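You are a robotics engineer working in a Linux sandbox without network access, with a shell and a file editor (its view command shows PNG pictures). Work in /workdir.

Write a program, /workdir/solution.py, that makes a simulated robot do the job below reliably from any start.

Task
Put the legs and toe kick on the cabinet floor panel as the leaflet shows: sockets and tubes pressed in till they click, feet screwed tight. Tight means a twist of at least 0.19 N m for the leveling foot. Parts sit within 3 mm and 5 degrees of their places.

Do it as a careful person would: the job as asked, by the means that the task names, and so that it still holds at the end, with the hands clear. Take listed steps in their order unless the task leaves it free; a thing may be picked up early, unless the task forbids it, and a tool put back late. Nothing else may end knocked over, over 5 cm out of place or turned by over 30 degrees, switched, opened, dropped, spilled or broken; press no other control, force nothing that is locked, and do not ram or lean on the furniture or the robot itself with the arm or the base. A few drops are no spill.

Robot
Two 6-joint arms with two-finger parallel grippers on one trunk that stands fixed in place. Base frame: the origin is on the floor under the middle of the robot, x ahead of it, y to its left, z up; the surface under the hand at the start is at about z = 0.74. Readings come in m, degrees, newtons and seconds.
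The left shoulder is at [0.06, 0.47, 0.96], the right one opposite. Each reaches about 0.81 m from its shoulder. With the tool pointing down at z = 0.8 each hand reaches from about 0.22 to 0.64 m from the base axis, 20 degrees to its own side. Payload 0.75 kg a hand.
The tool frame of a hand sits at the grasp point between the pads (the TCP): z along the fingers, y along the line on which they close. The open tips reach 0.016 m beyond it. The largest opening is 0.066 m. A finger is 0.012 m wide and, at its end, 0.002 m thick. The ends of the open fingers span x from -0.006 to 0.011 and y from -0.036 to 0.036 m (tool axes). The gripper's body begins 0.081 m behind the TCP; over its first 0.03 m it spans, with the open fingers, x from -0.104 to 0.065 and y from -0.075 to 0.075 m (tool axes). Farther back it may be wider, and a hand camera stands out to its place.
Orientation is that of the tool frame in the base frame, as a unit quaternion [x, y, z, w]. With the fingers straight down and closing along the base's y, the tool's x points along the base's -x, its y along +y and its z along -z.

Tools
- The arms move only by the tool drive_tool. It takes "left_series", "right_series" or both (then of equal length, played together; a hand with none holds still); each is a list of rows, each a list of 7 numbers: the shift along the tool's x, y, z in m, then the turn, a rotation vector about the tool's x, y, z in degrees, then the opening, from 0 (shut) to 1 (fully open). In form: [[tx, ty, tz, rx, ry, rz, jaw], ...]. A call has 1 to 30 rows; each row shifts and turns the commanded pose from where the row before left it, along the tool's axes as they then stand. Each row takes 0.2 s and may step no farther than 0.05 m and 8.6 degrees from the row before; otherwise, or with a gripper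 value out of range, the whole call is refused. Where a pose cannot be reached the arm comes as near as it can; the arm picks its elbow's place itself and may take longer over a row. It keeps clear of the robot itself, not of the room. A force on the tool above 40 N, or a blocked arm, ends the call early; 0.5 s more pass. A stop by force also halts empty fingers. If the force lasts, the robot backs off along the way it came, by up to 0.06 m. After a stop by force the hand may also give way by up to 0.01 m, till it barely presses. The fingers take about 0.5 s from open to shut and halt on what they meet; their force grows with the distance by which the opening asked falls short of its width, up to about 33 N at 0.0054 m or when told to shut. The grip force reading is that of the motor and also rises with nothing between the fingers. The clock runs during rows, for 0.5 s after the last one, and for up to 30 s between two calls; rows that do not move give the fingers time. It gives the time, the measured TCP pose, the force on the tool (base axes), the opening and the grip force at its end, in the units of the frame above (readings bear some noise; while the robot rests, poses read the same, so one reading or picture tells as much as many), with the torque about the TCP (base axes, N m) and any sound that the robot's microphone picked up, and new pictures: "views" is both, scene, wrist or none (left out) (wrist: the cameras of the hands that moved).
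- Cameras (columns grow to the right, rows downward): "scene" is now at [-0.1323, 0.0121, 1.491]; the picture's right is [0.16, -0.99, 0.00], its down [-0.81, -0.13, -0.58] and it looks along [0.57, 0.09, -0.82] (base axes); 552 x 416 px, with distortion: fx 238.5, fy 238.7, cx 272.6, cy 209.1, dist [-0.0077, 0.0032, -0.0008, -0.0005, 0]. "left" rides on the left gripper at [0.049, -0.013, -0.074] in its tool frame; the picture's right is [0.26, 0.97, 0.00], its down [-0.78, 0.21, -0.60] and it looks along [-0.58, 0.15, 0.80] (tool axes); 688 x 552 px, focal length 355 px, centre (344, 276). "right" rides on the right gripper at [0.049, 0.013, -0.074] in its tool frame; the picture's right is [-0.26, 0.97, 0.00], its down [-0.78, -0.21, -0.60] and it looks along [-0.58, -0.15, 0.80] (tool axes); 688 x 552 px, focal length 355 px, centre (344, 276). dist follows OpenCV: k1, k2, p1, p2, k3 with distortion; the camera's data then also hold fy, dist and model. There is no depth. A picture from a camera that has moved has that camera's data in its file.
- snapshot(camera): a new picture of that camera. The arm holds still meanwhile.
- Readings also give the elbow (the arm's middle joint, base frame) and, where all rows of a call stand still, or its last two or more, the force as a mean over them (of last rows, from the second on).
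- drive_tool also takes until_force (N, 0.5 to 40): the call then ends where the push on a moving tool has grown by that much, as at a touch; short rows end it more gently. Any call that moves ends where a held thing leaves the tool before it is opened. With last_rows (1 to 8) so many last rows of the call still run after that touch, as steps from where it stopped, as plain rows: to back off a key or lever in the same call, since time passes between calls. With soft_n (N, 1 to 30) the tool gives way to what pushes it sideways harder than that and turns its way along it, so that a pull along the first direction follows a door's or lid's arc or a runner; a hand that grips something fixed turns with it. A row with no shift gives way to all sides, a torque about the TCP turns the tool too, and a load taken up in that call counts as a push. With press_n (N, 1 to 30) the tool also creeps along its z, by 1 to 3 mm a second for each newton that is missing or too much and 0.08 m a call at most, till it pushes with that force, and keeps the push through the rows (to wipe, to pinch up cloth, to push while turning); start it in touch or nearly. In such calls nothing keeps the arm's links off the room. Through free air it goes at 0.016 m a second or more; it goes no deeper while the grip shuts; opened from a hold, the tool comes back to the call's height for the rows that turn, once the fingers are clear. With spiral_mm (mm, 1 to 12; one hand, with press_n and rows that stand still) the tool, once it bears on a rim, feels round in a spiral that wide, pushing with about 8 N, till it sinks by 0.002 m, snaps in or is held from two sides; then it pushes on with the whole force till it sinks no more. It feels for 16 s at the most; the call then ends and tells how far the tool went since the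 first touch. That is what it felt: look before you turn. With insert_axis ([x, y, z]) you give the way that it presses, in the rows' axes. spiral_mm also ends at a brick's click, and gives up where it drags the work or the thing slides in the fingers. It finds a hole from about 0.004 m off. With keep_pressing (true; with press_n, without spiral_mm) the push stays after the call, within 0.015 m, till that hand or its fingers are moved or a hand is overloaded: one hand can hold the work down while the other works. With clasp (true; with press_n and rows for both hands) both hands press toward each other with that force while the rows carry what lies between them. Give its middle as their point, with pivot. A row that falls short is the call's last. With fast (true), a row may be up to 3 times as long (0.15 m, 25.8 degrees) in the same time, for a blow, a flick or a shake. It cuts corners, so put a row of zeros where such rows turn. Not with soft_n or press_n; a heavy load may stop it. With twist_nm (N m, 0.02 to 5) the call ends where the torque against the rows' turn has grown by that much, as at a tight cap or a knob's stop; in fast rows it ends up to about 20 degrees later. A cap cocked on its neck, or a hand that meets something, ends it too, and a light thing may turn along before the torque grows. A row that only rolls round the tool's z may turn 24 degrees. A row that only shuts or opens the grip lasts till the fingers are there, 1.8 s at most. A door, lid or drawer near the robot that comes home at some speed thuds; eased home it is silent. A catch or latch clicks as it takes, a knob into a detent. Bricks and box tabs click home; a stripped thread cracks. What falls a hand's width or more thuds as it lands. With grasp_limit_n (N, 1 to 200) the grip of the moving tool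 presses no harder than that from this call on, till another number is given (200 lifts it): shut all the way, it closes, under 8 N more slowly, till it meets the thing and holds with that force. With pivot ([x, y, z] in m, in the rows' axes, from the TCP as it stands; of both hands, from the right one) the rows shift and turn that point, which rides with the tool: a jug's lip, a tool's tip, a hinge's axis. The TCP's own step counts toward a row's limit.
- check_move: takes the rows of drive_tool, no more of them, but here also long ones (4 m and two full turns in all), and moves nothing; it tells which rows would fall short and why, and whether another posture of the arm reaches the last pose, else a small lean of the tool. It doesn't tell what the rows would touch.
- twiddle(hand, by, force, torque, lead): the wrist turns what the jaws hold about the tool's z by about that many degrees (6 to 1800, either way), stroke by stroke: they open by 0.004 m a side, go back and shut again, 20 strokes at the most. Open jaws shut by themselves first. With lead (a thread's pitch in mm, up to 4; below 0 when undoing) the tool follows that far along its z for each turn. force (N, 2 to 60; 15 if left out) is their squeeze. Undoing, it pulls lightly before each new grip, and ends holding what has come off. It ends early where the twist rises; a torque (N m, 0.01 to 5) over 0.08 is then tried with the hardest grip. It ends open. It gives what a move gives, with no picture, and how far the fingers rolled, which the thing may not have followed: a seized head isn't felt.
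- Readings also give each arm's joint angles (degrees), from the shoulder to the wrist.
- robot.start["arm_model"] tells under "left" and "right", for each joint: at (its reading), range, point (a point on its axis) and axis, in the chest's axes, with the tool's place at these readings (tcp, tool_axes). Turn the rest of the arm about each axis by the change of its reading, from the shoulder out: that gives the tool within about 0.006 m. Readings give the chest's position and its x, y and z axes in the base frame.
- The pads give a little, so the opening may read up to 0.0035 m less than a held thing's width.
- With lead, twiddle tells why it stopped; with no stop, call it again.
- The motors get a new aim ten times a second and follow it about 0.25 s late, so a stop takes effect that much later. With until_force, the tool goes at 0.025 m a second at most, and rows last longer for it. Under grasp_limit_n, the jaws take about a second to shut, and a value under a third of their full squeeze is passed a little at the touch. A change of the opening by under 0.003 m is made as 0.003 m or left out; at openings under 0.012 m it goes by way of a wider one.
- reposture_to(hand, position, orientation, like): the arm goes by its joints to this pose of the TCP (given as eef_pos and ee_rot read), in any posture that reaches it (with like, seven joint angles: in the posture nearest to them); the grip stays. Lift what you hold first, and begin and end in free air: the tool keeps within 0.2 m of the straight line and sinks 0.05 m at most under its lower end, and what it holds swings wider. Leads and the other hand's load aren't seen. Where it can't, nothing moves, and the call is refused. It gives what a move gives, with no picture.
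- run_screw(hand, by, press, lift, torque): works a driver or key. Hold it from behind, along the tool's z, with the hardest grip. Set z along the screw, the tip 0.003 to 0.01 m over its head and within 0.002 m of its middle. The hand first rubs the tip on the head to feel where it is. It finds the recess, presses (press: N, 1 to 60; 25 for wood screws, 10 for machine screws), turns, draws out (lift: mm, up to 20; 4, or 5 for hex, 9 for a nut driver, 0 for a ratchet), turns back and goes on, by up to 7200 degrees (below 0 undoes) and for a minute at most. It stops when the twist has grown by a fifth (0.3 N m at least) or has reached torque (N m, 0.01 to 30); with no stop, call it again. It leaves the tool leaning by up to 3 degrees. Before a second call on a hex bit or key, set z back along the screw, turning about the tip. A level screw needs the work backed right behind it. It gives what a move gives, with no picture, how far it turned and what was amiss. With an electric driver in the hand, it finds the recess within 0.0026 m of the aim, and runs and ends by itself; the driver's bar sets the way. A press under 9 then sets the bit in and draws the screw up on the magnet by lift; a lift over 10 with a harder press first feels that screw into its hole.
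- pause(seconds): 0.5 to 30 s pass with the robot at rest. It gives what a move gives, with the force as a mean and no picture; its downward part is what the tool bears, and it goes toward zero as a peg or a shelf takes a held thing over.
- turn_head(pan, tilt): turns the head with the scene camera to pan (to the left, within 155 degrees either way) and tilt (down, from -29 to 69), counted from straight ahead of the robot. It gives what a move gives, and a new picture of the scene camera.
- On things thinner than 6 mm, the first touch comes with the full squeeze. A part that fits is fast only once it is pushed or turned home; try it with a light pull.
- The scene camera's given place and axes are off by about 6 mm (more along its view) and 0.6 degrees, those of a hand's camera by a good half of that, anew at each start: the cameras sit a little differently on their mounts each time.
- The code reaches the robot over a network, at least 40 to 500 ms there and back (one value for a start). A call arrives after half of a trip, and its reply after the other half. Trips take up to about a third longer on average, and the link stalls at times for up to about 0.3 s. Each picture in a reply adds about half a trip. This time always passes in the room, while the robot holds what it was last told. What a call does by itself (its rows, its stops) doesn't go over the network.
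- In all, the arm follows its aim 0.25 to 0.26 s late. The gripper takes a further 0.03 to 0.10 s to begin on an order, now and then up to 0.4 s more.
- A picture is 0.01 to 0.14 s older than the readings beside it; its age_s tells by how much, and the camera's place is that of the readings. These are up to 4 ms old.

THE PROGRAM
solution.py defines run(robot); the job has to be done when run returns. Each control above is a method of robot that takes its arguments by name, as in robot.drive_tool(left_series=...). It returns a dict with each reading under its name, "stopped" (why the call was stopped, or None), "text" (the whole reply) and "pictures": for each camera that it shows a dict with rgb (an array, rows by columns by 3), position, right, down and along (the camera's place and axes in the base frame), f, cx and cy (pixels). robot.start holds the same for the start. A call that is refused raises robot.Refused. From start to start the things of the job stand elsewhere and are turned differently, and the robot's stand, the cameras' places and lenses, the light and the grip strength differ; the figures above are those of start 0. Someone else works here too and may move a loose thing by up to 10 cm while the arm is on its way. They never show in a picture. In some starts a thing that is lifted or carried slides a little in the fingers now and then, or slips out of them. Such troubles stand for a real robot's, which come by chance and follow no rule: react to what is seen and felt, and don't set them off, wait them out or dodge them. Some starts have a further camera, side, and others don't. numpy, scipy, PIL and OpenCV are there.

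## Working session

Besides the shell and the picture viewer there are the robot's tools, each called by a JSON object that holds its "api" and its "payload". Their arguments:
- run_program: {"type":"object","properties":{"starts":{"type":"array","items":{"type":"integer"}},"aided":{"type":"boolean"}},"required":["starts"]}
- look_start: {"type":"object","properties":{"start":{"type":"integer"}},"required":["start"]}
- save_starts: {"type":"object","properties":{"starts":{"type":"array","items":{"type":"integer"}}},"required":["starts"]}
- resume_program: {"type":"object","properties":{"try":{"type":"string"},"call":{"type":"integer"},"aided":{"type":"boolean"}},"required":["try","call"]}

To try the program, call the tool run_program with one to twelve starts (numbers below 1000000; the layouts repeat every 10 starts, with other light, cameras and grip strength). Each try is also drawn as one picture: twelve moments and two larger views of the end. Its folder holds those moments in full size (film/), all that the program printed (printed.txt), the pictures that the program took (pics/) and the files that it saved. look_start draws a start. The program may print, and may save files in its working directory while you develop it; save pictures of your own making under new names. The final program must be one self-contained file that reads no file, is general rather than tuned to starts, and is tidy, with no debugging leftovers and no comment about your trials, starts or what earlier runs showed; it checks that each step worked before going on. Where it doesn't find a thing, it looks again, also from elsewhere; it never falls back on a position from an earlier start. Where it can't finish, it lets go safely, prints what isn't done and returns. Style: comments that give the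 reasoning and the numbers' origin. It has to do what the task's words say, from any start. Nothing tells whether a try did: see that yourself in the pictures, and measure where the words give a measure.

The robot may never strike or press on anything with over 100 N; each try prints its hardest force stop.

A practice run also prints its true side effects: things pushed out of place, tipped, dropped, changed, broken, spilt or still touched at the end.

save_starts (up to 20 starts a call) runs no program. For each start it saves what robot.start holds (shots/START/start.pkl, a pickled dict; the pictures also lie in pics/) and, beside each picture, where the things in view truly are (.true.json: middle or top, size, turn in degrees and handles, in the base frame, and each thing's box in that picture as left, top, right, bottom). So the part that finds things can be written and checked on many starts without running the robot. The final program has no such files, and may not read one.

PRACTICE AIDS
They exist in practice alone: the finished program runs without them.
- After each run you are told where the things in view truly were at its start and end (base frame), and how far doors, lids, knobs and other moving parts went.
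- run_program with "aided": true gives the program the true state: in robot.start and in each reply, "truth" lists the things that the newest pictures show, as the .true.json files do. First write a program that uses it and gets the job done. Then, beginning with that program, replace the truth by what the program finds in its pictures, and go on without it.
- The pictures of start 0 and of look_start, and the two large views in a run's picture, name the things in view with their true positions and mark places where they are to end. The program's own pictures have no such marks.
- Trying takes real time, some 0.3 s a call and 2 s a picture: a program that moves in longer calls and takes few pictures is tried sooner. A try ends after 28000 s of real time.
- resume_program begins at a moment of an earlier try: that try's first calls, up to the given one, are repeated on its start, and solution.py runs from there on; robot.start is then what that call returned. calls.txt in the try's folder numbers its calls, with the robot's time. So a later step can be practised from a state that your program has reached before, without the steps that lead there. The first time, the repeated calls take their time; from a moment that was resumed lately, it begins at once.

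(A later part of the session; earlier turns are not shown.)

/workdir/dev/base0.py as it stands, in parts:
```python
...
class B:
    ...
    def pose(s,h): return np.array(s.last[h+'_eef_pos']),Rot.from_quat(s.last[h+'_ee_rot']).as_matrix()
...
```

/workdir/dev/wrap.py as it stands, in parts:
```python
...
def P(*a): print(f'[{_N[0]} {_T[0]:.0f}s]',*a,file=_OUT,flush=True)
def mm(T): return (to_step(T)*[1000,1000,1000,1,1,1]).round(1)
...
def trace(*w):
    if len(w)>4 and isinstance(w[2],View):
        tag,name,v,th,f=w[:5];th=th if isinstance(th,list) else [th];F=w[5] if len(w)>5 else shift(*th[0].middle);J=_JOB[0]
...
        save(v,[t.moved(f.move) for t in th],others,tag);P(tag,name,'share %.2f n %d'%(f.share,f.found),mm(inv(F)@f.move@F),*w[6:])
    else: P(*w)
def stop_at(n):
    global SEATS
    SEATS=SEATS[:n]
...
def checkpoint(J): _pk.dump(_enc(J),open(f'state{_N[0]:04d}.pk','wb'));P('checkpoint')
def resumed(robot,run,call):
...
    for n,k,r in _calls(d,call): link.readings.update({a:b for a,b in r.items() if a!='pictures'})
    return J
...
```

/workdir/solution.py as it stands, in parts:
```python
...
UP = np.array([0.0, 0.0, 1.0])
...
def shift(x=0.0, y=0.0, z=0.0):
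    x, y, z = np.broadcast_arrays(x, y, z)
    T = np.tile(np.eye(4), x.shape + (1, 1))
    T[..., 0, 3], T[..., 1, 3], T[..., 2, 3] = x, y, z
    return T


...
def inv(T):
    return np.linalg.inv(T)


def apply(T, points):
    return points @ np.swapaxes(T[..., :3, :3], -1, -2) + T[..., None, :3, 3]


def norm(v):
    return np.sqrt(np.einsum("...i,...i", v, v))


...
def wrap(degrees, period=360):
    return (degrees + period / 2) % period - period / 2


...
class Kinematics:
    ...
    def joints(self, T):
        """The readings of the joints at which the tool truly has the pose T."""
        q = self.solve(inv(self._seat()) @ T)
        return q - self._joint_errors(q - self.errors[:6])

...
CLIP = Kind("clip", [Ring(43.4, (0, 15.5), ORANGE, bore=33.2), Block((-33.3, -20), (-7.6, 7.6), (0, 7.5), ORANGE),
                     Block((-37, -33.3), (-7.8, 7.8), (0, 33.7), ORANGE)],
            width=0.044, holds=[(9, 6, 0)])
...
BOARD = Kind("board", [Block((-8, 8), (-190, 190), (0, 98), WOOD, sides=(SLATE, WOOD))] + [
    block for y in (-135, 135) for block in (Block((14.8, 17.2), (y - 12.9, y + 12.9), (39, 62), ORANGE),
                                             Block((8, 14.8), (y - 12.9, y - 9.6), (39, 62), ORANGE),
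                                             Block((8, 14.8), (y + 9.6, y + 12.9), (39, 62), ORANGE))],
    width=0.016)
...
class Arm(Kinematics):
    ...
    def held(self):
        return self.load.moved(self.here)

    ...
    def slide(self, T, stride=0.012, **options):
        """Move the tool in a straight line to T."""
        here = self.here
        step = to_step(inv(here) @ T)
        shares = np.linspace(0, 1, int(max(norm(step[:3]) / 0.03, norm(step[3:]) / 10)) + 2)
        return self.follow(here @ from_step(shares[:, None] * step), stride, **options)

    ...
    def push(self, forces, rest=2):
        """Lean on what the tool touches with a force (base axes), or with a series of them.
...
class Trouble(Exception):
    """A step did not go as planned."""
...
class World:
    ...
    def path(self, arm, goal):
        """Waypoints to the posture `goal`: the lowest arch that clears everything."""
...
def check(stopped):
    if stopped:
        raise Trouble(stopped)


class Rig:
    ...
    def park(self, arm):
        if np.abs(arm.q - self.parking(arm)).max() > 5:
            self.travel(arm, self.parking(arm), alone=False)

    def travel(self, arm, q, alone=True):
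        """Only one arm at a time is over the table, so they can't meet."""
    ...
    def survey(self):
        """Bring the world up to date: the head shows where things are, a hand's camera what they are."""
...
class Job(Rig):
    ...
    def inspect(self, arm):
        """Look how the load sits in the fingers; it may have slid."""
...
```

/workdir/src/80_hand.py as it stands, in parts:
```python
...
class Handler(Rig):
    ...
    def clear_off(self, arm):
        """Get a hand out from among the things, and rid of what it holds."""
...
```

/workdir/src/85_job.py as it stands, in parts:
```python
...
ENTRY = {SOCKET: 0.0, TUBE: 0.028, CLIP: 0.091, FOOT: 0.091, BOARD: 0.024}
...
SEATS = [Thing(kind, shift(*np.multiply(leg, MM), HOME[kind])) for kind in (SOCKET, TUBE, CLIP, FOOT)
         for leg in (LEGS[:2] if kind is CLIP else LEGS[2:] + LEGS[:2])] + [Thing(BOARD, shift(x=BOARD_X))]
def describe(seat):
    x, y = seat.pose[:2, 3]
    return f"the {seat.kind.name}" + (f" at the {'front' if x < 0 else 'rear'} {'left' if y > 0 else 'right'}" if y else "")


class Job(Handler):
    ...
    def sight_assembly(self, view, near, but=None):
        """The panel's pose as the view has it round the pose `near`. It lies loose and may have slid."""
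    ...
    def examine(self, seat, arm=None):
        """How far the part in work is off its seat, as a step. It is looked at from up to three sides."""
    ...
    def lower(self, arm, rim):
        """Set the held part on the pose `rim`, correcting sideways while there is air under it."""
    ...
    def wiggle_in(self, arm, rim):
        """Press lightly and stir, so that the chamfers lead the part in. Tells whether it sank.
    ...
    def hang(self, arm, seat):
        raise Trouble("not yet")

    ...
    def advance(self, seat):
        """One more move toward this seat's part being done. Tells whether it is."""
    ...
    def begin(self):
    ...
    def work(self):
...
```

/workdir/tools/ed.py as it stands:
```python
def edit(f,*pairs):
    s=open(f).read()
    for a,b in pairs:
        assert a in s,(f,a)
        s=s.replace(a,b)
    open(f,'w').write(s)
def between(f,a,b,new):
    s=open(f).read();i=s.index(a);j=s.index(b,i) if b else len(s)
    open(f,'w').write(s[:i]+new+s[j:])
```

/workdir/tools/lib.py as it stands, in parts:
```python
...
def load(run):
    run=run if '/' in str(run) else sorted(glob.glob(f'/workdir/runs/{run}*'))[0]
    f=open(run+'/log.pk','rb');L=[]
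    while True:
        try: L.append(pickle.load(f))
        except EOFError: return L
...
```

```bash
cd /workdir && cat src/80_hand.py src/85_job.py
```

```text
# ---------------------------------------------------------------------------
# Taking, carrying and letting go
# ---------------------------------------------------------------------------

PADS = np.array([PAD_X, 0, 0.005])      # where the pads bear, in the tool's frame
FULL_GRIP = 200                         # lifts the limit on the squeeze


class Handler(Rig):
    def take(self, carry):
        world, arm, part, kind = self.world, carry.arm, carry.part, carry.part.kind
        hold = tipped(carry.cant) @ carry.hold
        arm.opening = OPEN if carry.cant else access((part.pose @ hold)[None], kind.width, world.things(part))[1][0]
        self.travel(arm, arm.joints(part.pose @ hold @ shift(z=-BACK_OFF)))
        view = arm.look()
        seen = search([view], [part], world.known(part), shift(*part.middle), [0.004, 0.004, 0.002, 0.3, 0.3, 4],
                      steps(0.008, 0.001, span(3 * (kind is BOARD), 1)), blur=2)
        trace("take", kind.name, view, part, seen)
        if seen.share < 0.35:
            world.loose = [thing for thing in world.loose if thing is not part or kind is BOARD]
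            raise Trouble(f"the {kind.name} is not where it was")
        part.pose = seen.move @ part.pose
        if kind is TUBE and check_ends(view, part, world.known(part)):
            raise Trouble("the tube lies the other way round")
        T = part.pose @ hold
        check(arm.slide(T @ shift(z=-0.012), exact=True) or arm.settle(T, 0.0015, 2))
        trace("at grasp", mm(inv(T) @ arm.here), arm.force)
        arm.grip(0, grasp_limit_n=FULL_GRIP)
        trace("gripped", arm.gap, arm.force)
        # The pads centre the part and lay its axis in their plane, and the board's length too.
        pose = inv(arm.here) @ part.pose @ tipped(carry.cant)
        righting = from_step([0, 0, 0, *np.degrees(np.cross(pose[:3, 2], pose[:3, 2] * [1, 0, 1]))])
        pose = shift(*PADS) @ righting @ shift(*-PADS) @ pose
        if kind is BOARD:
            pose = pose @ turn("z", wrap(heading(pose[1]), 180))
        pose[1, 3] = 0
        arm.load = replace(part, pose=pose)
        world.loose.remove(part)
        if not arm.holds:
            raise Trouble(f"the fingers missed the {kind.name}")
        check(arm.slide(shift(z=0.025) @ arm.here, 0.02, rest=0))

    def inspect(self, arm):
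        """Look how the load sits in the fingers; it may have slid."""
        if not arm.holds:
            raise Trouble(f"the {arm.load.kind.name} has slipped")
        view, part, tool, others = arm.look(), arm.held, arm.here, self.world.known()
        frame = part.pose @ shift(z=apply(inv(arm.load.pose), PADS[None])[0, 2])
        frame = frame @ turn("z", heading(tool[:3, 1] @ frame[:3, :3]) - 90)
        seen = fit([view], [part], others, frame, [0.002, 0.0007, 0.003, 0.5, 2, 2], (10, 5, 2.5, 1.5))
        if seen.share < 0.7:
            slides = grid(span(0.009, 0.001), [0], span(0.012, 0.001), [0], span(18, 3), [0])
            wider = search([view], [part], others, frame, [0.005, 0.0007, 0.006, 0.5, 8, 4], slides, blur=5)
            seen = max(seen, wider, key=lambda result: result.merit)
        trace("held", part.kind.name, view, part, seen, frame)
        if seen.share < 0.3:
            raise Trouble(f"the {part.kind.name} can't be made out in the fingers")
        arm.load = part.moved(inv(tool) @ seen.move)
        return view

    def let_go(self, arm, width):
        """Open as far as there is room round something this wide, and back off."""
        T = arm.here
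        arm.load = None
        arm.grip(access(T[None], width, self.world.things())[1][0])
        check(arm.slide(T @ shift(z=-BACK_OFF), 0.02))
        arm.confirm_aim()

    def set_down(self, arm, place):
        self.travel(arm, arm.joints(shift(z=0.03) @ place @ inv(arm.load.pose)))
        self.inspect(arm)
        T, part = place @ inv(arm.load.pose), replace(arm.load, pose=place)
        if table_room(T, part.kind.width) < -0.002:
            raise Trouble(f"the {part.kind.name} has slid too far to be set down here")
        check(arm.slide(shift(z=0.008) @ T, exact=True) or arm.slide(shift(z=-0.002) @ T, 0.005, exact=True))
        if arm.held.pose[2, 3] > place[2, 3] + 0.002:
            arm.push(-3 * UP)
        trace("down", mm(inv(place) @ arm.held.pose), arm.force)
        try:
            self.let_go(arm, part.kind.width)
        finally:
            self.world.loose.append(part)

    def clear_off(self, arm):
        """Get a hand out from among the things, and rid of what it holds."""
        if not arm.holds:
            arm.load = None
            arm.grip(arm.gap + 0.012)
        for _ in range(6):
            if self.world.room(arm, arm.q[None])[0] > 0.012 and arm.here[2, 3] > TABLE_Z + 0.07:
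                break
            inward = 0.012 * unit((arm.shoulder - arm.here[:3, 3]) * [1, 1, 0])
            ways = [shift(z=0.025) @ arm.here, shift(*inward[:2], 0.025) @ arm.here, arm.here @ shift(z=-0.025)]
            for T in ways if arm.load else ways[::-1]:
                if arm.slide(T, 0.02) != "out of reach":
                    break
        if arm.load:
            place = resting_place(self.world, arm)
            if place is None:
                raise Trouble(f"there is no room to set the {arm.load.kind.name} down")
            self.set_down(arm, place)
        arm.opening = OPEN


# ---------------------------------------------------------------------------
# The job
# ---------------------------------------------------------------------------

# Heights of a part's origin over the panel (m): where it meets its seat's rim, and where it is home.
ENTRY = {SOCKET: 0.0, TUBE: 0.028, CLIP: 0.091, FOOT: 0.091, BOARD: 0.024}
HOME = {SOCKET: -0.011, TUBE: 0.005, CLIP: 0.028, FOOT: 0.071, BOARD: 0.0}
HOVER = 0.025
BOARD_X = -0.1125       # its slots then have the tongues in their middle

# The leaflet's order. The rear legs come first in each step, so that no arm has to reach over the front ones.
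SEATS = [Thing(kind, shift(*np.multiply(leg, MM), HOME[kind])) for kind in (SOCKET, TUBE, CLIP, FOOT)
         for leg in (LEGS[:2] if kind is CLIP else LEGS[2:] + LEGS[:2])] + [Thing(BOARD, shift(x=BOARD_X))]


def describe(seat):
    x, y = seat.pose[:2, 3]
    return f"the {seat.kind.name}" + (f" at the {'front' if x < 0 else 'rear'} {'left' if y > 0 else 'right'}" if y else "")


class Job(Handler):
    def __init__(self, robot):
        super().__init__(robot)
        self.done = 0           # how many of SEATS are finished
        self.clicked = False    # whether the part in work has clicked

    # -- Seeing the seats

    def sight_assembly(self, view, near, but=None):
        """The panel's pose as the view has it round the pose `near`. It lies loose and may have slid."""
        world = self.world
        things = [world.panel] + [part.moved(world.panel.pose) for part in world.fitted if part is not but]
        others = world.loose + [arm.held for arm in self.arms if arm.load] + ([but.moved(world.panel.pose)] if but else [])
        seen = fit([view], things, others, at(near), [0.003, 0.003, 0.001, 0.15, 0.15, 0.5], (6, 3, 2, 1.2))
        if seen.share < 0.7:
            wider = search([view], things, others, at(near), [0.02, 0.02, 0.001, 0.15, 0.15, 3],
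                           steps(0.024, 0.002, span(4, 2)), blur=4)
            seen = max(seen, wider, key=lambda result: result.merit)
        trace("seat", "", view, things, seen, at(near))
        if seen.share < 0.45:
            raise Trouble("the panel is not where it was")
        pose = seen.move @ world.panel.pose
        world.panel.pose = level(pose, PANEL_Z)
        return pose

    def sight_part(self, view, part):
        """Where the view shows a part of the assembly, or None. Notes in `part` how it sits on the panel."""
        world, kind = self.world, part.kind
        panel = self.sight_assembly(view, world.panel.pose @ part.pose, but=part)
        thing = part.moved(panel)
        others = [other.moved(panel @ inv(world.panel.pose)) for other in world.known() if other.kind is PANEL
                  or norm(other.middle - part.moved(world.panel.pose).middle) > 1e-6]
        frame = thing.pose @ shift(z=kind.middle[2])
        sigma = [0.001, 0.001, 0.004, 0.7, 0.7, 6 if kind is CLIP else 0.7]
        seen = fit([view], [thing], others, frame, sigma, (8, 4, 2, 1.2))
        if seen.share < 0.7:
            heights = np.arange(HOME[kind], ENTRY[kind] + 0.001, 0.001) - part.pose[2, 3]
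            wider = search([view], [thing], others, frame, [0.002, 0.002, 0.01, 2, 2, 10],
                           grid(span(0.002, 0.001), span(0.002, 0.001), heights, [0], [0], span(12 * (kind is CLIP), 4)), blur=4)
            seen = max(seen, wider, key=lambda result: result.merit)
        trace("part", kind.name, view, thing, seen, frame)
        if seen.share < 0.4:
            return None
        part.pose = inv(panel) @ seen.move @ thing.pose
        return seen.move @ thing.pose

    def examine(self, seat, arm=None):
        """How far the part in work is off its seat, as a step. It is looked at from up to three sides."""
        world, part = self.world, self.world.fitted[-1]
        for azimuth in ([None] if arm else []) + [0, 120, 240]:
            view = arm.look() if azimuth is None else self.look_at(part.moved(world.panel.pose).middle,
                                                                   azimuths=span(60, 20) + azimuth)
            if view and self.sight_part(view, part) is not None:
                off = to_step(inv(seat.pose) @ part.pose)
                off[3:] = angle(part.pose[:3, 2], UP), 0, wrap(heading(part.pose[:3, 0]), part.kind.symmetry or 1e-9)
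                trace("off", (off * [1000, 1000, 1000, 1, 1, 1]).round(1))
                return off
        world.fitted.pop()
        raise Trouble(f"{describe(seat)} is not in its place")

    # -- Getting a part into its seat

    def lower(self, arm, rim):
        """Set the held part on the pose `rim`, correcting sideways while there is air under it."""
        T = rim @ inv(arm.load.pose)
        for height in (0.011, 0.006, 0.004, 0.003):
            check(arm.slide(shift(z=height) @ T, exact=True))
            miss = (arm.held.pose - rim)[:3, 3]
            if height < 0.01 and (norm(miss[:2]) < 0.0008 or miss[2] < 0.001):
                break
        trace("over", mm(inv(at(rim)) @ at(arm.held.pose)))
        check(arm.slide(shift(z=-0.002) @ T, exact=True))

    def wiggle_in(self, arm, rim):
        """Press lightly and stir, so that the chamfers lead the part in. Tells whether it sank.

        The panel slides at about 6 N, so the stirring stays at half of that."""
        circle = np.radians(np.arange(12) * 60)
        for sideways in (0, 1.8, 3):
            trace("wiggle", sideways, mm(inv(at(rim)) @ at(arm.held.pose)), arm.force)
            if arm.held.pose[2, 3] < rim[2, 3] - 0.004:
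                return True
            stir = sideways * np.stack([np.cos(circle), np.sin(circle), 0 * circle], 1)
            check(arm.push(np.vstack([0 * UP, *stir[:12 * bool(sideways)], 0 * UP]) - 5 * UP))
        trace("wiggled", mm(inv(at(rim)) @ at(arm.held.pose)), arm.force)
        return arm.held.pose[2, 3] < rim[2, 3] - 0.004

    def enter(self, arm, place):
        """Get the held part started in its seat, posed at `place` on the panel. Returns the seat as seen."""
        rise = ENTRY[arm.load.kind] - HOME[arm.load.kind]
        for offset in [(0, 0), (0, 0), (2, 0), (-2, 0), (0, 2), (0, -2)]:
            goal = self.world.panel.pose @ place
            self.travel(arm, arm.joints(shift(z=HOVER + rise) @ goal @ inv(arm.load.pose)))
            goal = self.sight_assembly(self.inspect(arm), goal) @ place
            rim = shift(*np.multiply(offset, MM), rise) @ goal
            self.lower(arm, rim)
            if self.wiggle_in(arm, rim):
                return goal
            arm.push(0 * UP, rest=0)
            check(arm.slide(shift(z=0.02) @ arm.here, 0.02, rest=0))
        raise Trouble(f"the {arm.load.kind.name} does not go in")

    def press(self, arm):
        """Push down harder and harder, till it clicks; the robot stops at 40 N."""
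        self.link.heard = ""
        for force in (10, 16, 22, 28, 33, 37):
            stopped = arm.push(-force * UP)
            trace("push", force, arm.here[:3, 3], arm.force, self.link.heard, stopped)
            if "snap" in self.link.heard or stopped:
                break
        arm.push(0 * UP)
        self.clicked = "snap" in self.link.heard

    def slide_on(self, arm, place):
        """Lower a clip along its tube, and aim its tongue just before it lands."""
        goal = self.world.panel.pose @ place
        for height in (0.008, -0.002):
            x, y = arm.held.pose[:2, 3]
            check(arm.slide(shift(x - goal[0, 3], y - goal[1, 3], height) @ goal @ inv(arm.load.pose), exact=True))
            trace("slid", mm(inv(goal) @ arm.held.pose), arm.force)
            if height > 0:
                goal = self.sight_assembly(self.inspect(arm), goal) @ place
        arm.push(-4 * UP)
        arm.push(0 * UP)

    def install(self, carry, seat):
        world, arm, kind = self.world, carry.arm, seat.kind
        place = inv(world.panel.pose) @ carry.place
        if kind is BOARD:
            self.hang(arm, seat)
        else:
            self.enter(arm, place)
        if kind in (SOCKET, TUBE):
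            self.press(arm)
        elif kind is CLIP:
            self.slide_on(arm, place)
        else:
            arm.push(0 * UP)
        height = (inv(world.panel.pose) @ arm.held.pose)[2, 3]
        try:
            self.let_go(arm, kind.width)
        finally:
            world.fitted.append(seat.moved(shift(z=max(height - HOME[kind], 0) * (not self.clicked))))

    # -- Finishing a part that is in its seat

    def poke(self, part):
        """Press a socket or tube with the shut fingers in its mouth, where nothing can slide."""
        world = self.world
        T = at(world.panel.pose @ part.pose) @ grasp(AZIMUTHS[:, None], span(30, 5), part.kind.corners[:, 2].max(), 0).reshape(-1, 4, 4)
        costs = np.array([effort(arm, shift(z=0.04) @ T) + effort(arm, T) for arm in self.arms])
        costs += np.where(hand_room(shift(z=0.005) @ T, 0.0, world.things()) > 0, 0, np.inf)
        side, index = np.unravel_index(costs.argmin(), costs.shape)
        arm, hold = self.arms[side], inv(at(world.panel.pose @ part.pose)) @ T[index]
        self.travel(arm, arm.joints(shift(z=0.04) @ T[index]))
        pose = self.sight_part(arm.look(), part)
        if pose is None:
            raise Trouble(f"the {part.kind.name} can't be seen from above")
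        arm.grip(0, grasp_limit_n=FULL_GRIP)
        check(arm.settle(shift(z=0.005) @ at(pose) @ hold)
              or arm.slide(shift(z=-0.026) @ at(pose) @ hold, 0.005, exact=True))
        self.press(arm)
        check(arm.slide(shift(z=0.04) @ at(pose) @ hold))
        arm.opening = OPEN
        return arm

    def screw(self, seat):
        """Turn a foot in, stroke by stroke, till it is down and tight."""
        world, foot = self.world, self.world.fitted[-1]
        arm = max(self.arms, key=lambda arm: len(screw_stroke(world, arm, world.panel.pose @ foot.pose)[0]))
        stroke, lean = screw_stroke(world, arm, world.panel.pose @ foot.pose)
        trace("screw", arm.side, len(stroke), lean)
        if len(stroke) < 6:
            raise Trouble(f"no hand can turn {describe(seat)}")
        arm.opening = OPEN
        self.travel(arm, arm.joints(stroke[0] @ shift(z=-0.04)))
        stroke = inv(at(world.panel.pose @ foot.pose)) @ stroke
        squeeze, stopped = 12, None
        # The thread takes four turns; six are allowed for.
        for _ in range(int(2160 / (7.5 * (len(stroke) - 1))) + 6):
            pose = self.sight_part(arm.look(), foot)
            if pose is None:
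                raise Trouble(f"{describe(seat)} can't be made out")
            left = foot.pose[2, 3] - HOME[FOOT]
            # The pads slip at about 0.034 N m for each newton of squeeze. That keeps the twist under
            # the 0.8 N m at which the panel would turn: 0.27 N m while running in, 0.4 N m to tighten.
            tighten = stopped is not None or left < -0.001
            poses = at(pose) @ stroke[:7 if tighten else None]
            check(arm.settle(poses[0], 0.0007))
            start = arm.q
            arm.grip(0, rest=1, grasp_limit_n=squeeze if tighten else 8)
            options = {} if tighten else {"twist_nm": 0.15}
            if lean:
                stopped = arm.follow(shift(z=-np.linspace(0, 0.001, len(poses))) @ poses, 0.02, exact=True, **options)
            else:
                stopped = arm.roll(7.5 * (len(poses) - 1), **options)
            twist = self.link.readings[arm.side + "_wrist_torque"][2]
            trace("stroke", round(left * 1000, 1), tighten, squeeze, twist, arm.force, (arm.q - start).round(1), stopped, self.link.heard)
            arm.grip(OPEN, rest=1, grasp_limit_n=FULL_GRIP)
            # The reading includes up to 0.15 N m of the joints' friction, over the 0.19 N m asked for.
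            if tighten and twist > 0.38:
                check(arm.slide(arm.here @ shift(z=-BACK_OFF), 0.02))
                return arm
            if tighten and left < 0.001:
                squeeze, stopped = min(squeeze + 3, 21), "not tight yet"
            if lean:
                turned = np.argmin(np.abs(arm.joints(poses) - arm.q).sum(1))
                check(arm.follow(poses[turned::-1], 0.03, exact=True) if turned else None)
            else:
                check(arm.roll(start[5] - arm.q[5]))
        raise Trouble(f"{describe(seat)} does not come tight")

    def take_back(self):
        """Count the part in work as loose again, to be taken out and fitted anew."""
        self.world.loose.append(self.world.fitted.pop().moved(self.world.panel.pose))

    def finish(self, seat, arm):
        """Drive the part in work home, and see that it is. Tells whether it is done."""
        world, kind = self.world, seat.kind
        if kind is BOARD:
            return self.check_board(seat)
        off = self.examine(seat, arm)
        if norm(off[:2]) > 0.004 or off[3] > 6 or (kind is CLIP and (abs(off[5]) > 2.5 or off[2] > 0.002)):
            if not self.clicked:
                self.take_back()
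            return False
        if kind in (SOCKET, TUBE) and not self.clicked:
            off = self.examine(seat, self.poke(world.fitted[-1]))
        if kind is FOOT:
            off = self.examine(seat, self.screw(seat))
        return off[2] < 0.002 and (self.clicked or kind not in (SOCKET, TUBE))

    # -- The toe kick

    def hang(self, arm, seat):
        raise Trouble("not yet")

    def move_board(self):
        """Stand the board aside, where it is in the way of nothing."""
        (board,) = self.world.lying(BOARD)
        carry = plan_board(self.world, board)
        if carry is None:
            raise Trouble("the board can't be moved")
        trace("== board aside", carry.arm.side, carry.cost, carry.cant, mm(carry.place))
        self.take(carry)
        self.set_down(carry.arm, carry.place)

    # -- Step by step

    def plan(self, parts, seat, later=()):
        world = self.world
        goal, rise = world.panel.pose @ seat.pose, ENTRY[seat.kind] - HOME[seat.kind] + HOVER
        if not parts:
            raise Trouble(f"no {seat.kind.name} is to be found")
        if seat.kind is BOARD:
            carry = plan_board(world, parts[0], goal)
        else:
            carry = plan_carry(world, parts, goal, rise, later)
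        if carry is None:
            raise Trouble(f"no hand can bring {describe(seat)}")
        trace("==", describe(seat), carry.arm.side, round(carry.cost, 1), carry.final, carry.cant, "tilts",
              angle((carry.part.pose @ carry.hold)[:3, 2], -UP).round(), angle((carry.place @ carry.hold)[:3, 2], -UP).round())
        return carry

    def gather(self):
        """Fetch the parts that will be out of reach once the legs stand, if need be from behind the board.

        Tells whether there was one."""
        world, board = self.world, self.world.lying(BOARD)
        legs = [seat.moved(world.panel.pose) for seat in SEATS if seat.kind in (TUBE, FOOT)]

        def cost(part, things):
            things = things + world.assembly + world.obstacles + [STAND]
            return min(rate(arm, part.kind, part.pose, 0.02, things).min() for arm in self.arms)

        for part in world.loose:
            bearable = cost(part, []) + STOPOVER if part.kind in KIT else np.inf
            if np.isfinite(bearable) and cost(part, board + legs) > bearable:
                if cost(part, board) > bearable:
                    self.move_board()
                else:
                    carry = self.plan([part], next(seat for seat in SEATS if seat.kind is part.kind), legs)
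                    self.take(carry)
                    self.set_down(carry.arm, carry.place)
                return True
        return False

    def advance(self, seat):
        """One more move toward this seat's part being done. Tells whether it is."""
        world, arm = self.world, None
        if len(world.fitted) == self.done:
            if seat is SEATS[KIT[SOCKET]] and self.gather():
                return False
            carry = self.plan(world.lying(seat.kind), seat)
            self.clicked = False
            self.take(carry)
            if not carry.final:
                self.set_down(carry.arm, carry.place)
                return False
            self.install(carry, seat)
            arm = carry.arm
        return self.finish(seat, arm)

    def begin(self):
        world = self.world
        self.get_bearings()
        self.survey()
        # Parts are set down only among the places where things lay at first: that is table for sure.
        corners = np.concatenate([apply(thing.pose, thing.kind.corners) for thing in world.known()])
        seen = np.zeros(IN_REACH.shape, bool)
        seen[tuple(np.round((corners - MAP[0, 0])[:, :2] / CELL).astype(int).T)] = True
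        world.table = MAP[::5, ::5][(grown(hull(seen), -0.02) & grown(world.top, -0.04))[::5, ::5]]

    def work(self):
        errors = (Trouble, self.link.robot.Refused)
        moves, muddled = 0, False
        while self.done < len(SEATS) and moves < 20:
            seat, moves = SEATS[self.done], moves + 1
            try:
                if muddled:
                    for arm in self.arms:
                        self.clear_off(arm)
                    self.survey()
                muddled = False
                checkpoint(self)
                if self.advance(seat):
                    if seat.kind is not CLIP:
                        self.world.fitted[-1] = replace(seat)
                    self.done, moves = self.done + 1, 0
                    trace("DONE", describe(seat))
            except errors as trouble:
                print(f"While fitting {describe(seat)}: {trouble}")
                trace("TROUBLE", trouble)
                muddled = True
```

```bash
cd /workdir && cat dev/wrap.py dev/truth.py dev/ex11.py tools/p3.py tools/ed.py tools/lib.py
```

```text
# ---- dev wrapper: logs every call ----
import pickle as _pk, traceback as _tb, time as _time, glob as _glob, io as _io
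np.set_printoptions(precision=4,suppress=True,linewidth=200)
_OUT=open('out.txt','w');_N=[0];_T=[0.]
def P(*a): print(f'[{_N[0]} {_T[0]:.0f}s]',*a,file=_OUT,flush=True)
def mm(T): return (to_step(T)*[1000,1000,1000,1,1,1]).round(1)
def save(v,things,others=(),tag=''):
    im=(255*(np.clip(v.rgb[...,::-1],0,255)/255.)**.7).astype(np.uint8).copy();im[v.hidden]=im[v.hidden]*.85+[25,0,0]
    if things:
        e=expected_edges(v,things,others,5);g=find_edges(v,e,1.2)
        for u,k in zip(v.project(e.points),g): cv2.circle(im,tuple((u*16).astype(int)),14,(0,255,0) if abs(k)<1.2 else (0,0,255),-1,cv2.LINE_AA,4)
    cv2.putText(im,f'{_N[0]} {tag}',(5,20),0,.7,(0,255,255),2);cv2.imwrite(f'd{_N[0]:04d}{tag}.jpg',im)
_JOB=[None]
def trace(*w):
    if len(w)>4 and isinstance(w[2],View):
        tag,name,v,th,f=w[:5];th=th if isinstance(th,list) else [th];F=w[5] if len(w)>5 else shift(*th[0].middle);J=_JOB[0]
        others=[t for t in J.world.known() if not any(t is x or (t.kind is x.kind and norm(t.middle-x.middle)<.012) for x in th)]+[a.held for a in J.arms if a.load and tag!='held']
        save(v,[t.moved(f.move) for t in th],others,tag);P(tag,name,'share %.2f n %d'%(f.share,f.found),mm(inv(F)@f.move@F),*w[6:])
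    else: P(*w)
def stop_at(n):
    global SEATS
    SEATS=SEATS[:n]
class _Pk(_pk.Pickler):
    def persistent_id(s,o):
        if isinstance(o,Kind) and globals().get(o.name.upper()) is o: return o.name.upper()
        if isinstance(o,Link): return 'link'
        if isinstance(o,(Job,World,Thing,Kind,Block,Ring,Arm)): return None
def _enc(o):
    if isinstance(o,Kind) and globals().get(o.name.upper()) is o: return ('@g',o.name.upper())
    if isinstance(o,Link): return ('@link',)
    if type(o).__name__ in('Job','World','Thing','Kind','Block','Ring','Arm'): return ('@o',type(o).__name__,{k:_enc(v) for k,v in vars(o).items() if not(isinstance(o,World) and k=='arms')})
    if isinstance(o,list): return [_enc(x) for x in o]
    if isinstance(o,dict): return ('@d',[[_enc(k),_enc(v)] for k,v in o.items()])
    return o
def _dec(o,link):
    if isinstance(o,list): return [_dec(x,link) for x in o]
    if isinstance(o,tuple) and len(o) and isinstance(o[0],str):
        if o[0]=='@g': return globals()[o[1]]
        if o[0]=='@link': return link
        if o[0]=='@d': return {_dec(k,link):_dec(v,link) for k,v in o[1]}
        if o[0]=='@o': x=object.__new__(globals()[o[1]]);vars(x).update({k:_dec(v,link) for k,v in o[2].items()});o[1]=='Kind' and x.__post_init__();return x
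    return o
def checkpoint(J): _pk.dump(_enc(J),open(f'state{_N[0]:04d}.pk','wb'));P('checkpoint')
def resumed(robot,run,call):
    d=sorted(_glob.glob(f'/workdir/runs/{run}*'))[0];link=Link(robot);J=_dec(_pk.load(open(f'{d}/state{call:04d}.pk','rb')),link);_JOB[0]=J;_N[0]=call;J.world.arms=J.arms
    for n,k,r in _calls(d,call): link.readings.update({a:b for a,b in r.items() if a!='pictures'})
    return J
def _calls(d,call):
    f=open(d+'/log.pk','rb')
    while True:
        try: n,k,r=_pk.load(f)
        except EOFError: return
        if r.get('N',0)>call: return
        yield n,k,r
class _Logged:
    def __init__(s,robot):
        s._r=robot;s.start=robot.start;s.Refused=robot.Refused;s._f=open('log.pk','wb');s._put('start',{},robot.start)
    def _put(s,name,k,r):
        r=dict(r);r['N']=_N[0];_T[0]=r.get('time',_T[0]);r['pictures']={c:dict(p,rgb=cv2.imencode('.png',p['rgb'],[cv2.IMWRITE_PNG_COMPRESSION,1])[1]) for c,p in r.get('pictures',{}).items()}
        _pk.dump((name,k,r),s._f);s._f.flush()
    def __getattr__(s,name):
        def f(**k):
            _N[0]+=1
            try: r=getattr(s._r,name)(**k)
            except s.Refused as e:
                _N[0]-=1;P('REFUSED',name,e);raise
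            s._put(name,k,r);return r
        return f
_run=run;_init=Rig.__init__
def _new(s,robot): _init(s,robot);_JOB[0]=s
Rig.__init__=_new
def run(robot):
    t=_time.time()
    try: _run(_Logged(robot))
    except Exception: P(_tb.format_exc());print('CRASH',_tb.format_exc()[-600:])
    P('real %.0f cpu %.0f'%(_time.time()-t,_time.process_time()))
KINDS={'socket':SOCKET,'tube':TUBE,'clip':CLIP,'foot':FOOT,'board':BOARD,'panel':PANEL}
def true_thing(t):
    k=KINDS[t['name'].split()[-1]];c=t['centre'];y=t['yaw']
    if k is PANEL: return Thing(k,shift(c[0],c[1],PANEL_Z)@turn('z',y+90))
    if k is TUBE and t['tilt']>45: R=turn('z',y-90)@turn('y',90)
    elif k is CLIP: R=turn('z',y+90)
    elif k is BOARD: R=turn('z',y+90)
    else: R=turn('z',y)
    return Thing(k,shift(c[0],c[1],t['foot_top_z'][0])@k.rest(R))
def true_world(layout,arms=()):
    import json,glob
    T={}
    for st in (layout,layout+10):
      for f in glob.glob(f'/workdir/shots/{st}/pics/*.true.json'):
        for t in json.load(open(f))['things']:
            if not any(k[0]==t['name'] and np.hypot(k[1]-t['centre'][0],k[2]-t['centre'][1])<.02 for k in T): T[(t['name'],*t['centre'][:2])]=t
    W=World(list(arms));A=[true_thing(t) for t in T.values()];W.panel=[a for a in A if a.kind is PANEL][0];W.loose=[a for a in A if a.kind is not PANEL]
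    W.obstacles=[Thing(Kind('leaflet',[Block((340,450),(130,540),(-18,270),WHITE)]),W.panel.pose)]
    W.table=grid(np.arange(.26,.8,.02),np.arange(-.35,.8,.02),[TABLE_Z]);return W
def run(robot):
    J=Job(robot);J.get_bearings();checkpoint(J);J.survey();checkpoint(J);P('missing',[k.name for k in J.missing()])
    for t in J.world.loose:
        if t.kind is TUBE:
            a=heading(t.pose[:3,2])
            v=J.look_at(t.middle,azimuths=(np.array([0,180])[:,None]+[-30,0,30]+a).ravel(),elevations=[35,45]);P('tube',t.middle,v is not None)
exec(open('tools/st.py').read())
def trace(*w): print('   ',*w)
def job(lay):
    S=pickle.load(open(f'shots/{lay}/start.pkl','rb'));R=type('R',(),dict(start=S,Refused=KeyError))();J=Job(R);W=J.world=true_world(lay,J.arms)
    L=load(f'015_start{lay}');J.link.readings.update(L[-1][2]);p=pic(L[-1][2],'scene');v=View(p,camera_pose(p));T=find_panel(v,[]);v.pose=W.panel.pose@inv(T)@v.pose;find_room(v,W)
    corners = np.concatenate([apply(thing.pose, thing.kind.corners) for thing in W.known()]);seen = np.zeros(IN_REACH.shape, bool)
    seen[tuple(np.round((corners - MAP[0, 0])[:, :2] / CELL).astype(int).T)] = True
    W.table = MAP[::5, ::5][(grown(hull(seen), -0.02) & grown(W.top, -0.04))[::5, ::5]]
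    def take(c): W.loose.remove(c.part);J.c=c;J.n+=1
    J.take=take;J.set_down=lambda a,p:W.loose.append(replace(J.c.part,pose=p));J.install=lambda c,s:W.fitted.append(replace(s));J.n=0
    def finish(s,a):
        if s.kind is FOOT: print('    strokes',[(len(t),l) for t,l in [screw_stroke(W,a,W.panel.pose@s.pose) for a in J.arms]])
        return True
    J.finish=finish;return J
def checkpoint(J): pass
if __name__=='__main__':
  for lay in map(int,sys.argv[1:]):
    t=time.time();J=job(lay);print('LAYOUT',lay)
    try:
        while J.done<15: J.done+=J.advance(SEATS[J.done])
    except Trouble as e: print('FAIL',e)
    print('carries',J.n,'%.0fs'%(time.time()-t))
def edit(f,*pairs):
    s=open(f).read()
    for a,b in pairs:
        assert a in s,(f,a)
        s=s.replace(a,b)
    open(f,'w').write(s)
def between(f,a,b,new):
    s=open(f).read();i=s.index(a);j=s.index(b,i) if b else len(s)
    open(f,'w').write(s[:i]+new+s[j:])
import glob,pickle,sys,time
sys.path.insert(0,'/workdir/tools')
for _f in sorted(glob.glob('/workdir/src/[0-8]*.py')): exec(compile(open(_f).read(),_f,'exec'))
from mont import mont
np.set_printoptions(precision=4,suppress=True,linewidth=200)
def draw(view,things,others=(),zoom=1,box=None,spacing=3):
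    im=np.clip(view.rgb[...,::-1],0,255).astype(np.uint8).copy()
    im=(255*(im/255.)**.75).astype(np.uint8)
    im[view.hidden]=im[view.hidden]*.8+[40,0,0]
    e=expected_edges(view,things,others,spacing) if things else None
    if box=='auto':
        u=view.project(e.points);c=(u.min(0)+u.max(0))/2;r=np.ptp(u,axis=0).max()/2+12;box=[int(max(0,c[0]-r)),int(max(0,c[1]-r)),int(c[0]+r),int(c[1]+r)];zoom=zoom/(2*r)
    box=box or [0,0,im.shape[1],im.shape[0]]
    im=cv2.resize(im[box[1]:box[3],box[0]:box[2]],None,fx=zoom,fy=zoom,interpolation=cv2.INTER_CUBIC)
    if e is not None:
      g=find_edges(view,e,1.2)
      for u,k in zip(view.project(e.points),g):
        cv2.circle(im,tuple(((u-box[:2]+.5)*zoom*16-8).astype(int)),16 if zoom>1.5 else 10,(0,255,0) if abs(k)<.8 else (0,0,255),-1,cv2.LINE_AA,4)
    return im
def dims(make,x0,obs,sigma,iters=6,free=None,scales=(3,2,1.5,1.2,1.2,1.2)):
    """obs: list of [views, pose, others]; fits dims x (mm) and the poses jointly"""
    x=np.array(x0,float);n=len(x)
    for it in range(iters):
        A=np.eye(n)*.05;b=np.zeros(n);sc=scales[min(it,len(scales)-1)];tot=[0,0];K=make(x);Ks=[make(x+np.eye(n)[k]*1e-3) for k in range(n)]
        for o in obs:
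            th=Thing(K,o[1]);f=fit(o[0],[th],o[2],at(th.pose),sigma,(sc,));o[1]=f.move@o[1];th=Thing(K,o[1]);Js=[];gs=[];tot[0]+=f.found;tot[1]+=f.sought
            for v in o[0]:
                e=expected_edges(v,[th],o[2]);g=find_edges(v,e,sc);ok=~np.isnan(g)
                if not ok.any(): continue
                eye=apply(inv(th.pose),v.eye[None])[0];step=3*norm(th.middle-v.eye)/v.focal[0]
                allp=lambda K:apply(th.pose,np.concatenate([p for s in K.solids for p,a in s.edges(eye,step)]))
                P0=allp(K)
                from scipy.spatial import cKDTree
                idx=cKDTree(P0).query(e.points)[1];u=v.project(e.points);cols=[]
                for Kk in Ks:
                    P=allp(Kk);cols.append(np.sum((v.project(P[idx])-u)*e.normals,1)/1e-3 if len(P)==len(P0) else np.zeros(len(u)))
                for k in range(6):
                    d=np.eye(6)[k]*sigma[k]*1e-3;cols.append(np.sum((v.project(apply(at(th.pose)@from_step(d)@inv(at(th.pose)),e.points))-u)*e.normals,1)/1e-3)
                Js.append(np.stack(cols,1)[ok]);gs.append(g[ok])
            J=np.concatenate(Js);g=np.concatenate(gs);w=(1+(g/sc)**2)**-2
            H=J.T@(J*w[:,None]);H[n:,n:]+=np.eye(6);r=J.T@(g*w);S=H[:n,n:]@inv(H[n:,n:])
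            A+=H[:n,:n]-S@H[n:,:n];b+=r[:n]-S@r[n:]
        x+=np.linalg.solve(A,b)
    print('dims',x.round(2),'sd',np.sqrt(np.diag(inv(A))).round(2),'share %.2f'%(tot[0]/tot[1]));return x
def load(run):
    run=run if '/' in str(run) else sorted(glob.glob(f'/workdir/runs/{run}*'))[0]
    f=open(run+'/log.pk','rb');L=[]
    while True:
        try: L.append(pickle.load(f))
        except EOFError: return L
def pic(r,c): return dict(r['pictures'][c],rgb=cv2.imdecode(r['pictures'][c]['rgb'],1))
def scatter(x,y,title='',size=(480,360),line=False,im=None,lim=None,col=(200,0,0)):
    if im is None: im=np.full((size[1],size[0],3),255,np.uint8)
    x0,x1,y0,y1=lim or (np.nanmin(x),np.nanmax(x),np.nanmin(y),np.nanmax(y));p=lambda a,b:(int(20+(a-x0)/(x1-x0+1e-12)*(size[0]-40)),int(size[1]-20-(b-y0)/(y1-y0+1e-12)*(size[1]-50)))
    cv2.line(im,p(x0,0),p(x1,0),(200,)*3);cv2.line(im,p(0,y0),p(0,y1),(200,)*3)
    for a,b in zip(x,y):
        if np.isfinite(a+b): cv2.circle(im,p(a,b),2,col,-1)
    cv2.putText(im,f'{title} x {x0:.3g}..{x1:.3g} y {y0:.3g}..{y1:.3g}',(5,15),0,.5,0,1);return im
```

```bash
cd /workdir && cat > /tmp/e.py <<'EOF'
import sys;sys.path.insert(0,'tools')
from ed import *
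f='src/85_job.py'
between(f,'    def hang(self','    def move_board','''    def hang(self, arm, seat):
        """Lower the board in front of the legs, lay its face to the tongues, and let it down onto them."""
        world = self.world
        tongues = [apply(part.pose, np.array([[-0.035, 0, 0]]))[0, 1] for part in world.fitted if part.kind is CLIP]
        place, aside = shift(y=np.mean(tongues)) @ seat.pose, shift(x=-0.006)
        goal = world.panel.pose @ place
        self.travel(arm, arm.joints(shift(z=0.115) @ goal @ aside @ inv(arm.load.pose)))
        goal = self.sight_assembly(self.inspect(arm), goal) @ place
        for offset in (0, 0, 0.002, -0.002, 0.004, -0.004):
            check(arm.slide(shift(z=0.042) @ goal @ aside @ inv(arm.load.pose), exact=True))
            goal = self.sight_assembly(self.inspect(arm), goal) @ place
            rim = goal @ shift(0.001, offset, ENTRY[BOARD])
            self.lower(arm, rim)
            if self.wiggle_in(arm, rim):
                for _ in range(3):
                    check(arm.push(-6 * UP))
                    trace("sunk", mm(inv(goal) @ arm.held.pose), arm.force)
                    if arm.held.pose[2, 3] < goal[2, 3] + 0.003:
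                        return
            arm.push(0 * UP, rest=0)
            check(arm.slide(shift(z=goal[2, 3] + 0.042 - arm.held.pose[2, 3]) @ arm.here, rest=0))
        raise Trouble("the board's pockets do not take the tongues")

''')
edit(f,('''        if kind is BOARD:
            return self.check_board(seat)
        off = self.examine(seat, arm)
        if norm(off[:2]) > 0.004 or off[3] > 6 or (kind is CLIP and (abs(off[5]) > 2.5 or off[2] > 0.002)):
''','''        off = self.examine(seat, None if kind is BOARD else arm)
        if kind is BOARD:
            off[2] += np.abs(world.fitted[-1].pose[2, 1]) * 0.135     # at the higher pocket
        if norm(off[:2]) > 0.004 or off[3] > 6 or (kind in (CLIP, BOARD) and (abs(off[5]) > 2.5 or off[2] > 0.002)):
'''))
between(f,'    def work(self',None,'''    def work(self):
        """Seat by seat. After any trouble the hands are freed and everything is looked at anew."""
        moves, muddled = 0, False
        while self.done < len(SEATS) and moves < 20:
            seat, moves = SEATS[self.done], moves + 1
            try:
                if self.world.table is None:
                    self.begin()
                elif muddled:
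                    for arm in self.arms:
                        self.clear_off(arm)
                    self.survey()
                muddled = False
                checkpoint(self)
                if self.advance(seat):
                    if seat.kind is not CLIP:
                        self.world.fitted[-1] = replace(seat)
                    self.done, moves = self.done + 1, 0
                    trace("DONE", describe(seat))
            except self.errors as trouble:
                print(f"While fitting {describe(seat)}: {trouble}")
                trace("TROUBLE", trouble)
                muddled = True

    def leave(self):
        """Put down what is still held, and take the hands away."""
        for arm in self.arms if self.world.table is not None else []:
            try:
                self.clear_off(arm)
                self.park(arm)
            except self.errors as trouble:
                print(f"While taking the {arm.side} hand away: {trouble}")
        left = [describe(seat) for seat in SEATS[self.done:]]
        print("Not done: " + ", ".join(left) if left else "The legs and the toe kick are on.")
''')
edit(f,("        self.done = 0  ","        self.errors = (Trouble, robot.Refused)\n        self.done = 0  "))
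open('src/90_run.py','w').write('''

def run(robot):
    job = Job(robot)
    job.work()
    job.leave()
''')
EOF
python3 /tmp/e.py; cat > tools/dev.sh <<'EOF'
#!/bin/bash
# full program with the dev wrapper; optional: RUN CALL to resume, and seats to stop at
cd /workdir; cat src/[0-9]*.py dev/truth.py > solution.py
if [ -n "$2" ]; then cat >> solution.py <<EOT
def run(robot):
    J=resumed(robot,'$1',$2);J.errors=(Trouble,robot.Refused);stop_at(${3:-15});J.work();J.leave()
EOT
elif [ -n "$1" ]; then echo "SEATS=SEATS[:$1]" >> solution.py; fi
cat dev/wrap.py >> solution.py; python3 -m py_compile solution.py
EOF
chmod +x tools/dev.sh
python3 - <<'EOF'
import sys;sys.path.insert(0,'/workdir/tools')
from ed import *
edit('/workdir/dev/wrap.py',("""    else: P(*w)
""","""    else: P(*w)
    if w[0]=='TROUBLE':
        _TR[0]+=1
        if _TR[0]>=MAX_TROUBLE: raise RuntimeError('too many troubles')
_TR=[0];MAX_TROUBLE=4
"""),("for k,v in vars(o).items() if not(isinstance(o,World) and k=='arms')","for k,v in vars(o).items() if not(isinstance(o,World) and k=='arms') and not(isinstance(o,Job) and k=='errors')"))
EOF
tools/dev.sh 5
```

```text
(no output)
```

{"api": "run_program", "payload": {"starts": [3], "aided": true}}

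```text
start 3: the program ran to its end; ended at 441 s after 206 calls; force stops 1, the hardest at 40 N; side effects: none; picture: runs/017_start3/film.png
truly, at the start (base frame, m): cabinet floor panel middle [0.406, 0.228, 0.749], turned -91.0 degrees; toe kick clip middle [0.587, 0.629, 0.757], turned -155.0 degrees; toe kick clip middle [0.587, 0.463, 0.757], turned -3.0 degrees; toe kick board middle [0.636, 0.148, 0.789], turned -98.0 degrees; leg socket middle [0.333, 0.523, 0.759], turned -90.0 degrees; leg tube middle [0.387, -0.009, 0.755], turned 85.0 degrees; leveling foot middle [0.534, -0.025, 0.757], turned 161.0 degrees; leg socket middle [0.293, 0.652, 0.759], turned -78.0 degrees; leg tube middle [0.312, -0.285, 0.755], turned 59.0 degrees; leveling foot middle [0.352, -0.11, 0.757], turned -99.0 degrees; leg socket middle [0.429, 0.504, 0.759], turned -153.0 degrees; leg tube middle [0.466, -0.126, 0.755], turned -178.0 degrees; leveling foot middle [0.623, -0.119, 0.757], turned -153.0 degrees; leg socket middle [0.42, 0.593, 0.759], turned -107.0 degrees; leg tube middle [0.445, -0.251, 0.755], turned 69.0 degrees; leveling foot middle [0.614, -0.238, 0.757], turned 110.0 degrees
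truly, at the end (base frame, m): cabinet floor panel middle [0.402, 0.221, 0.749], turned -93.0 degrees; toe kick clip middle [0.587, 0.629, 0.757], turned -155.0 degrees; toe kick clip middle [0.587, 0.463, 0.757], turned -3.0 degrees; toe kick board middle [0.636, 0.148, 0.789], turned -98.0 degrees; leg socket middle [0.343, 0.359, 0.767], turned -93.0 degrees; leg tube middle [0.387, -0.009, 0.755], turned 85.0 degrees; leveling foot middle [0.534, -0.025, 0.757], turned 161.0 degrees; leg socket middle [0.33, 0.089, 0.767], turned 177.0 degrees; leg tube middle [0.478, 0.082, 0.806], turned 164.0 degrees; leveling foot middle [0.352, -0.11, 0.757], turned -99.0 degrees; leg socket middle [0.491, 0.352, 0.767], turned 177.0 degrees; leg tube middle [0.466, -0.126, 0.755], turned -178.0 degrees; leveling foot middle [0.623, -0.119, 0.757], turned -153.0 degrees; leg socket middle [0.478, 0.082, 0.767], turned 177.0 degrees; leg tube middle [0.445, -0.251, 0.755], turned 69.0 degrees; leveling foot middle [0.614, -0.238, 0.757], turned 110.0 degrees
The legs and the toe kick are on.
```

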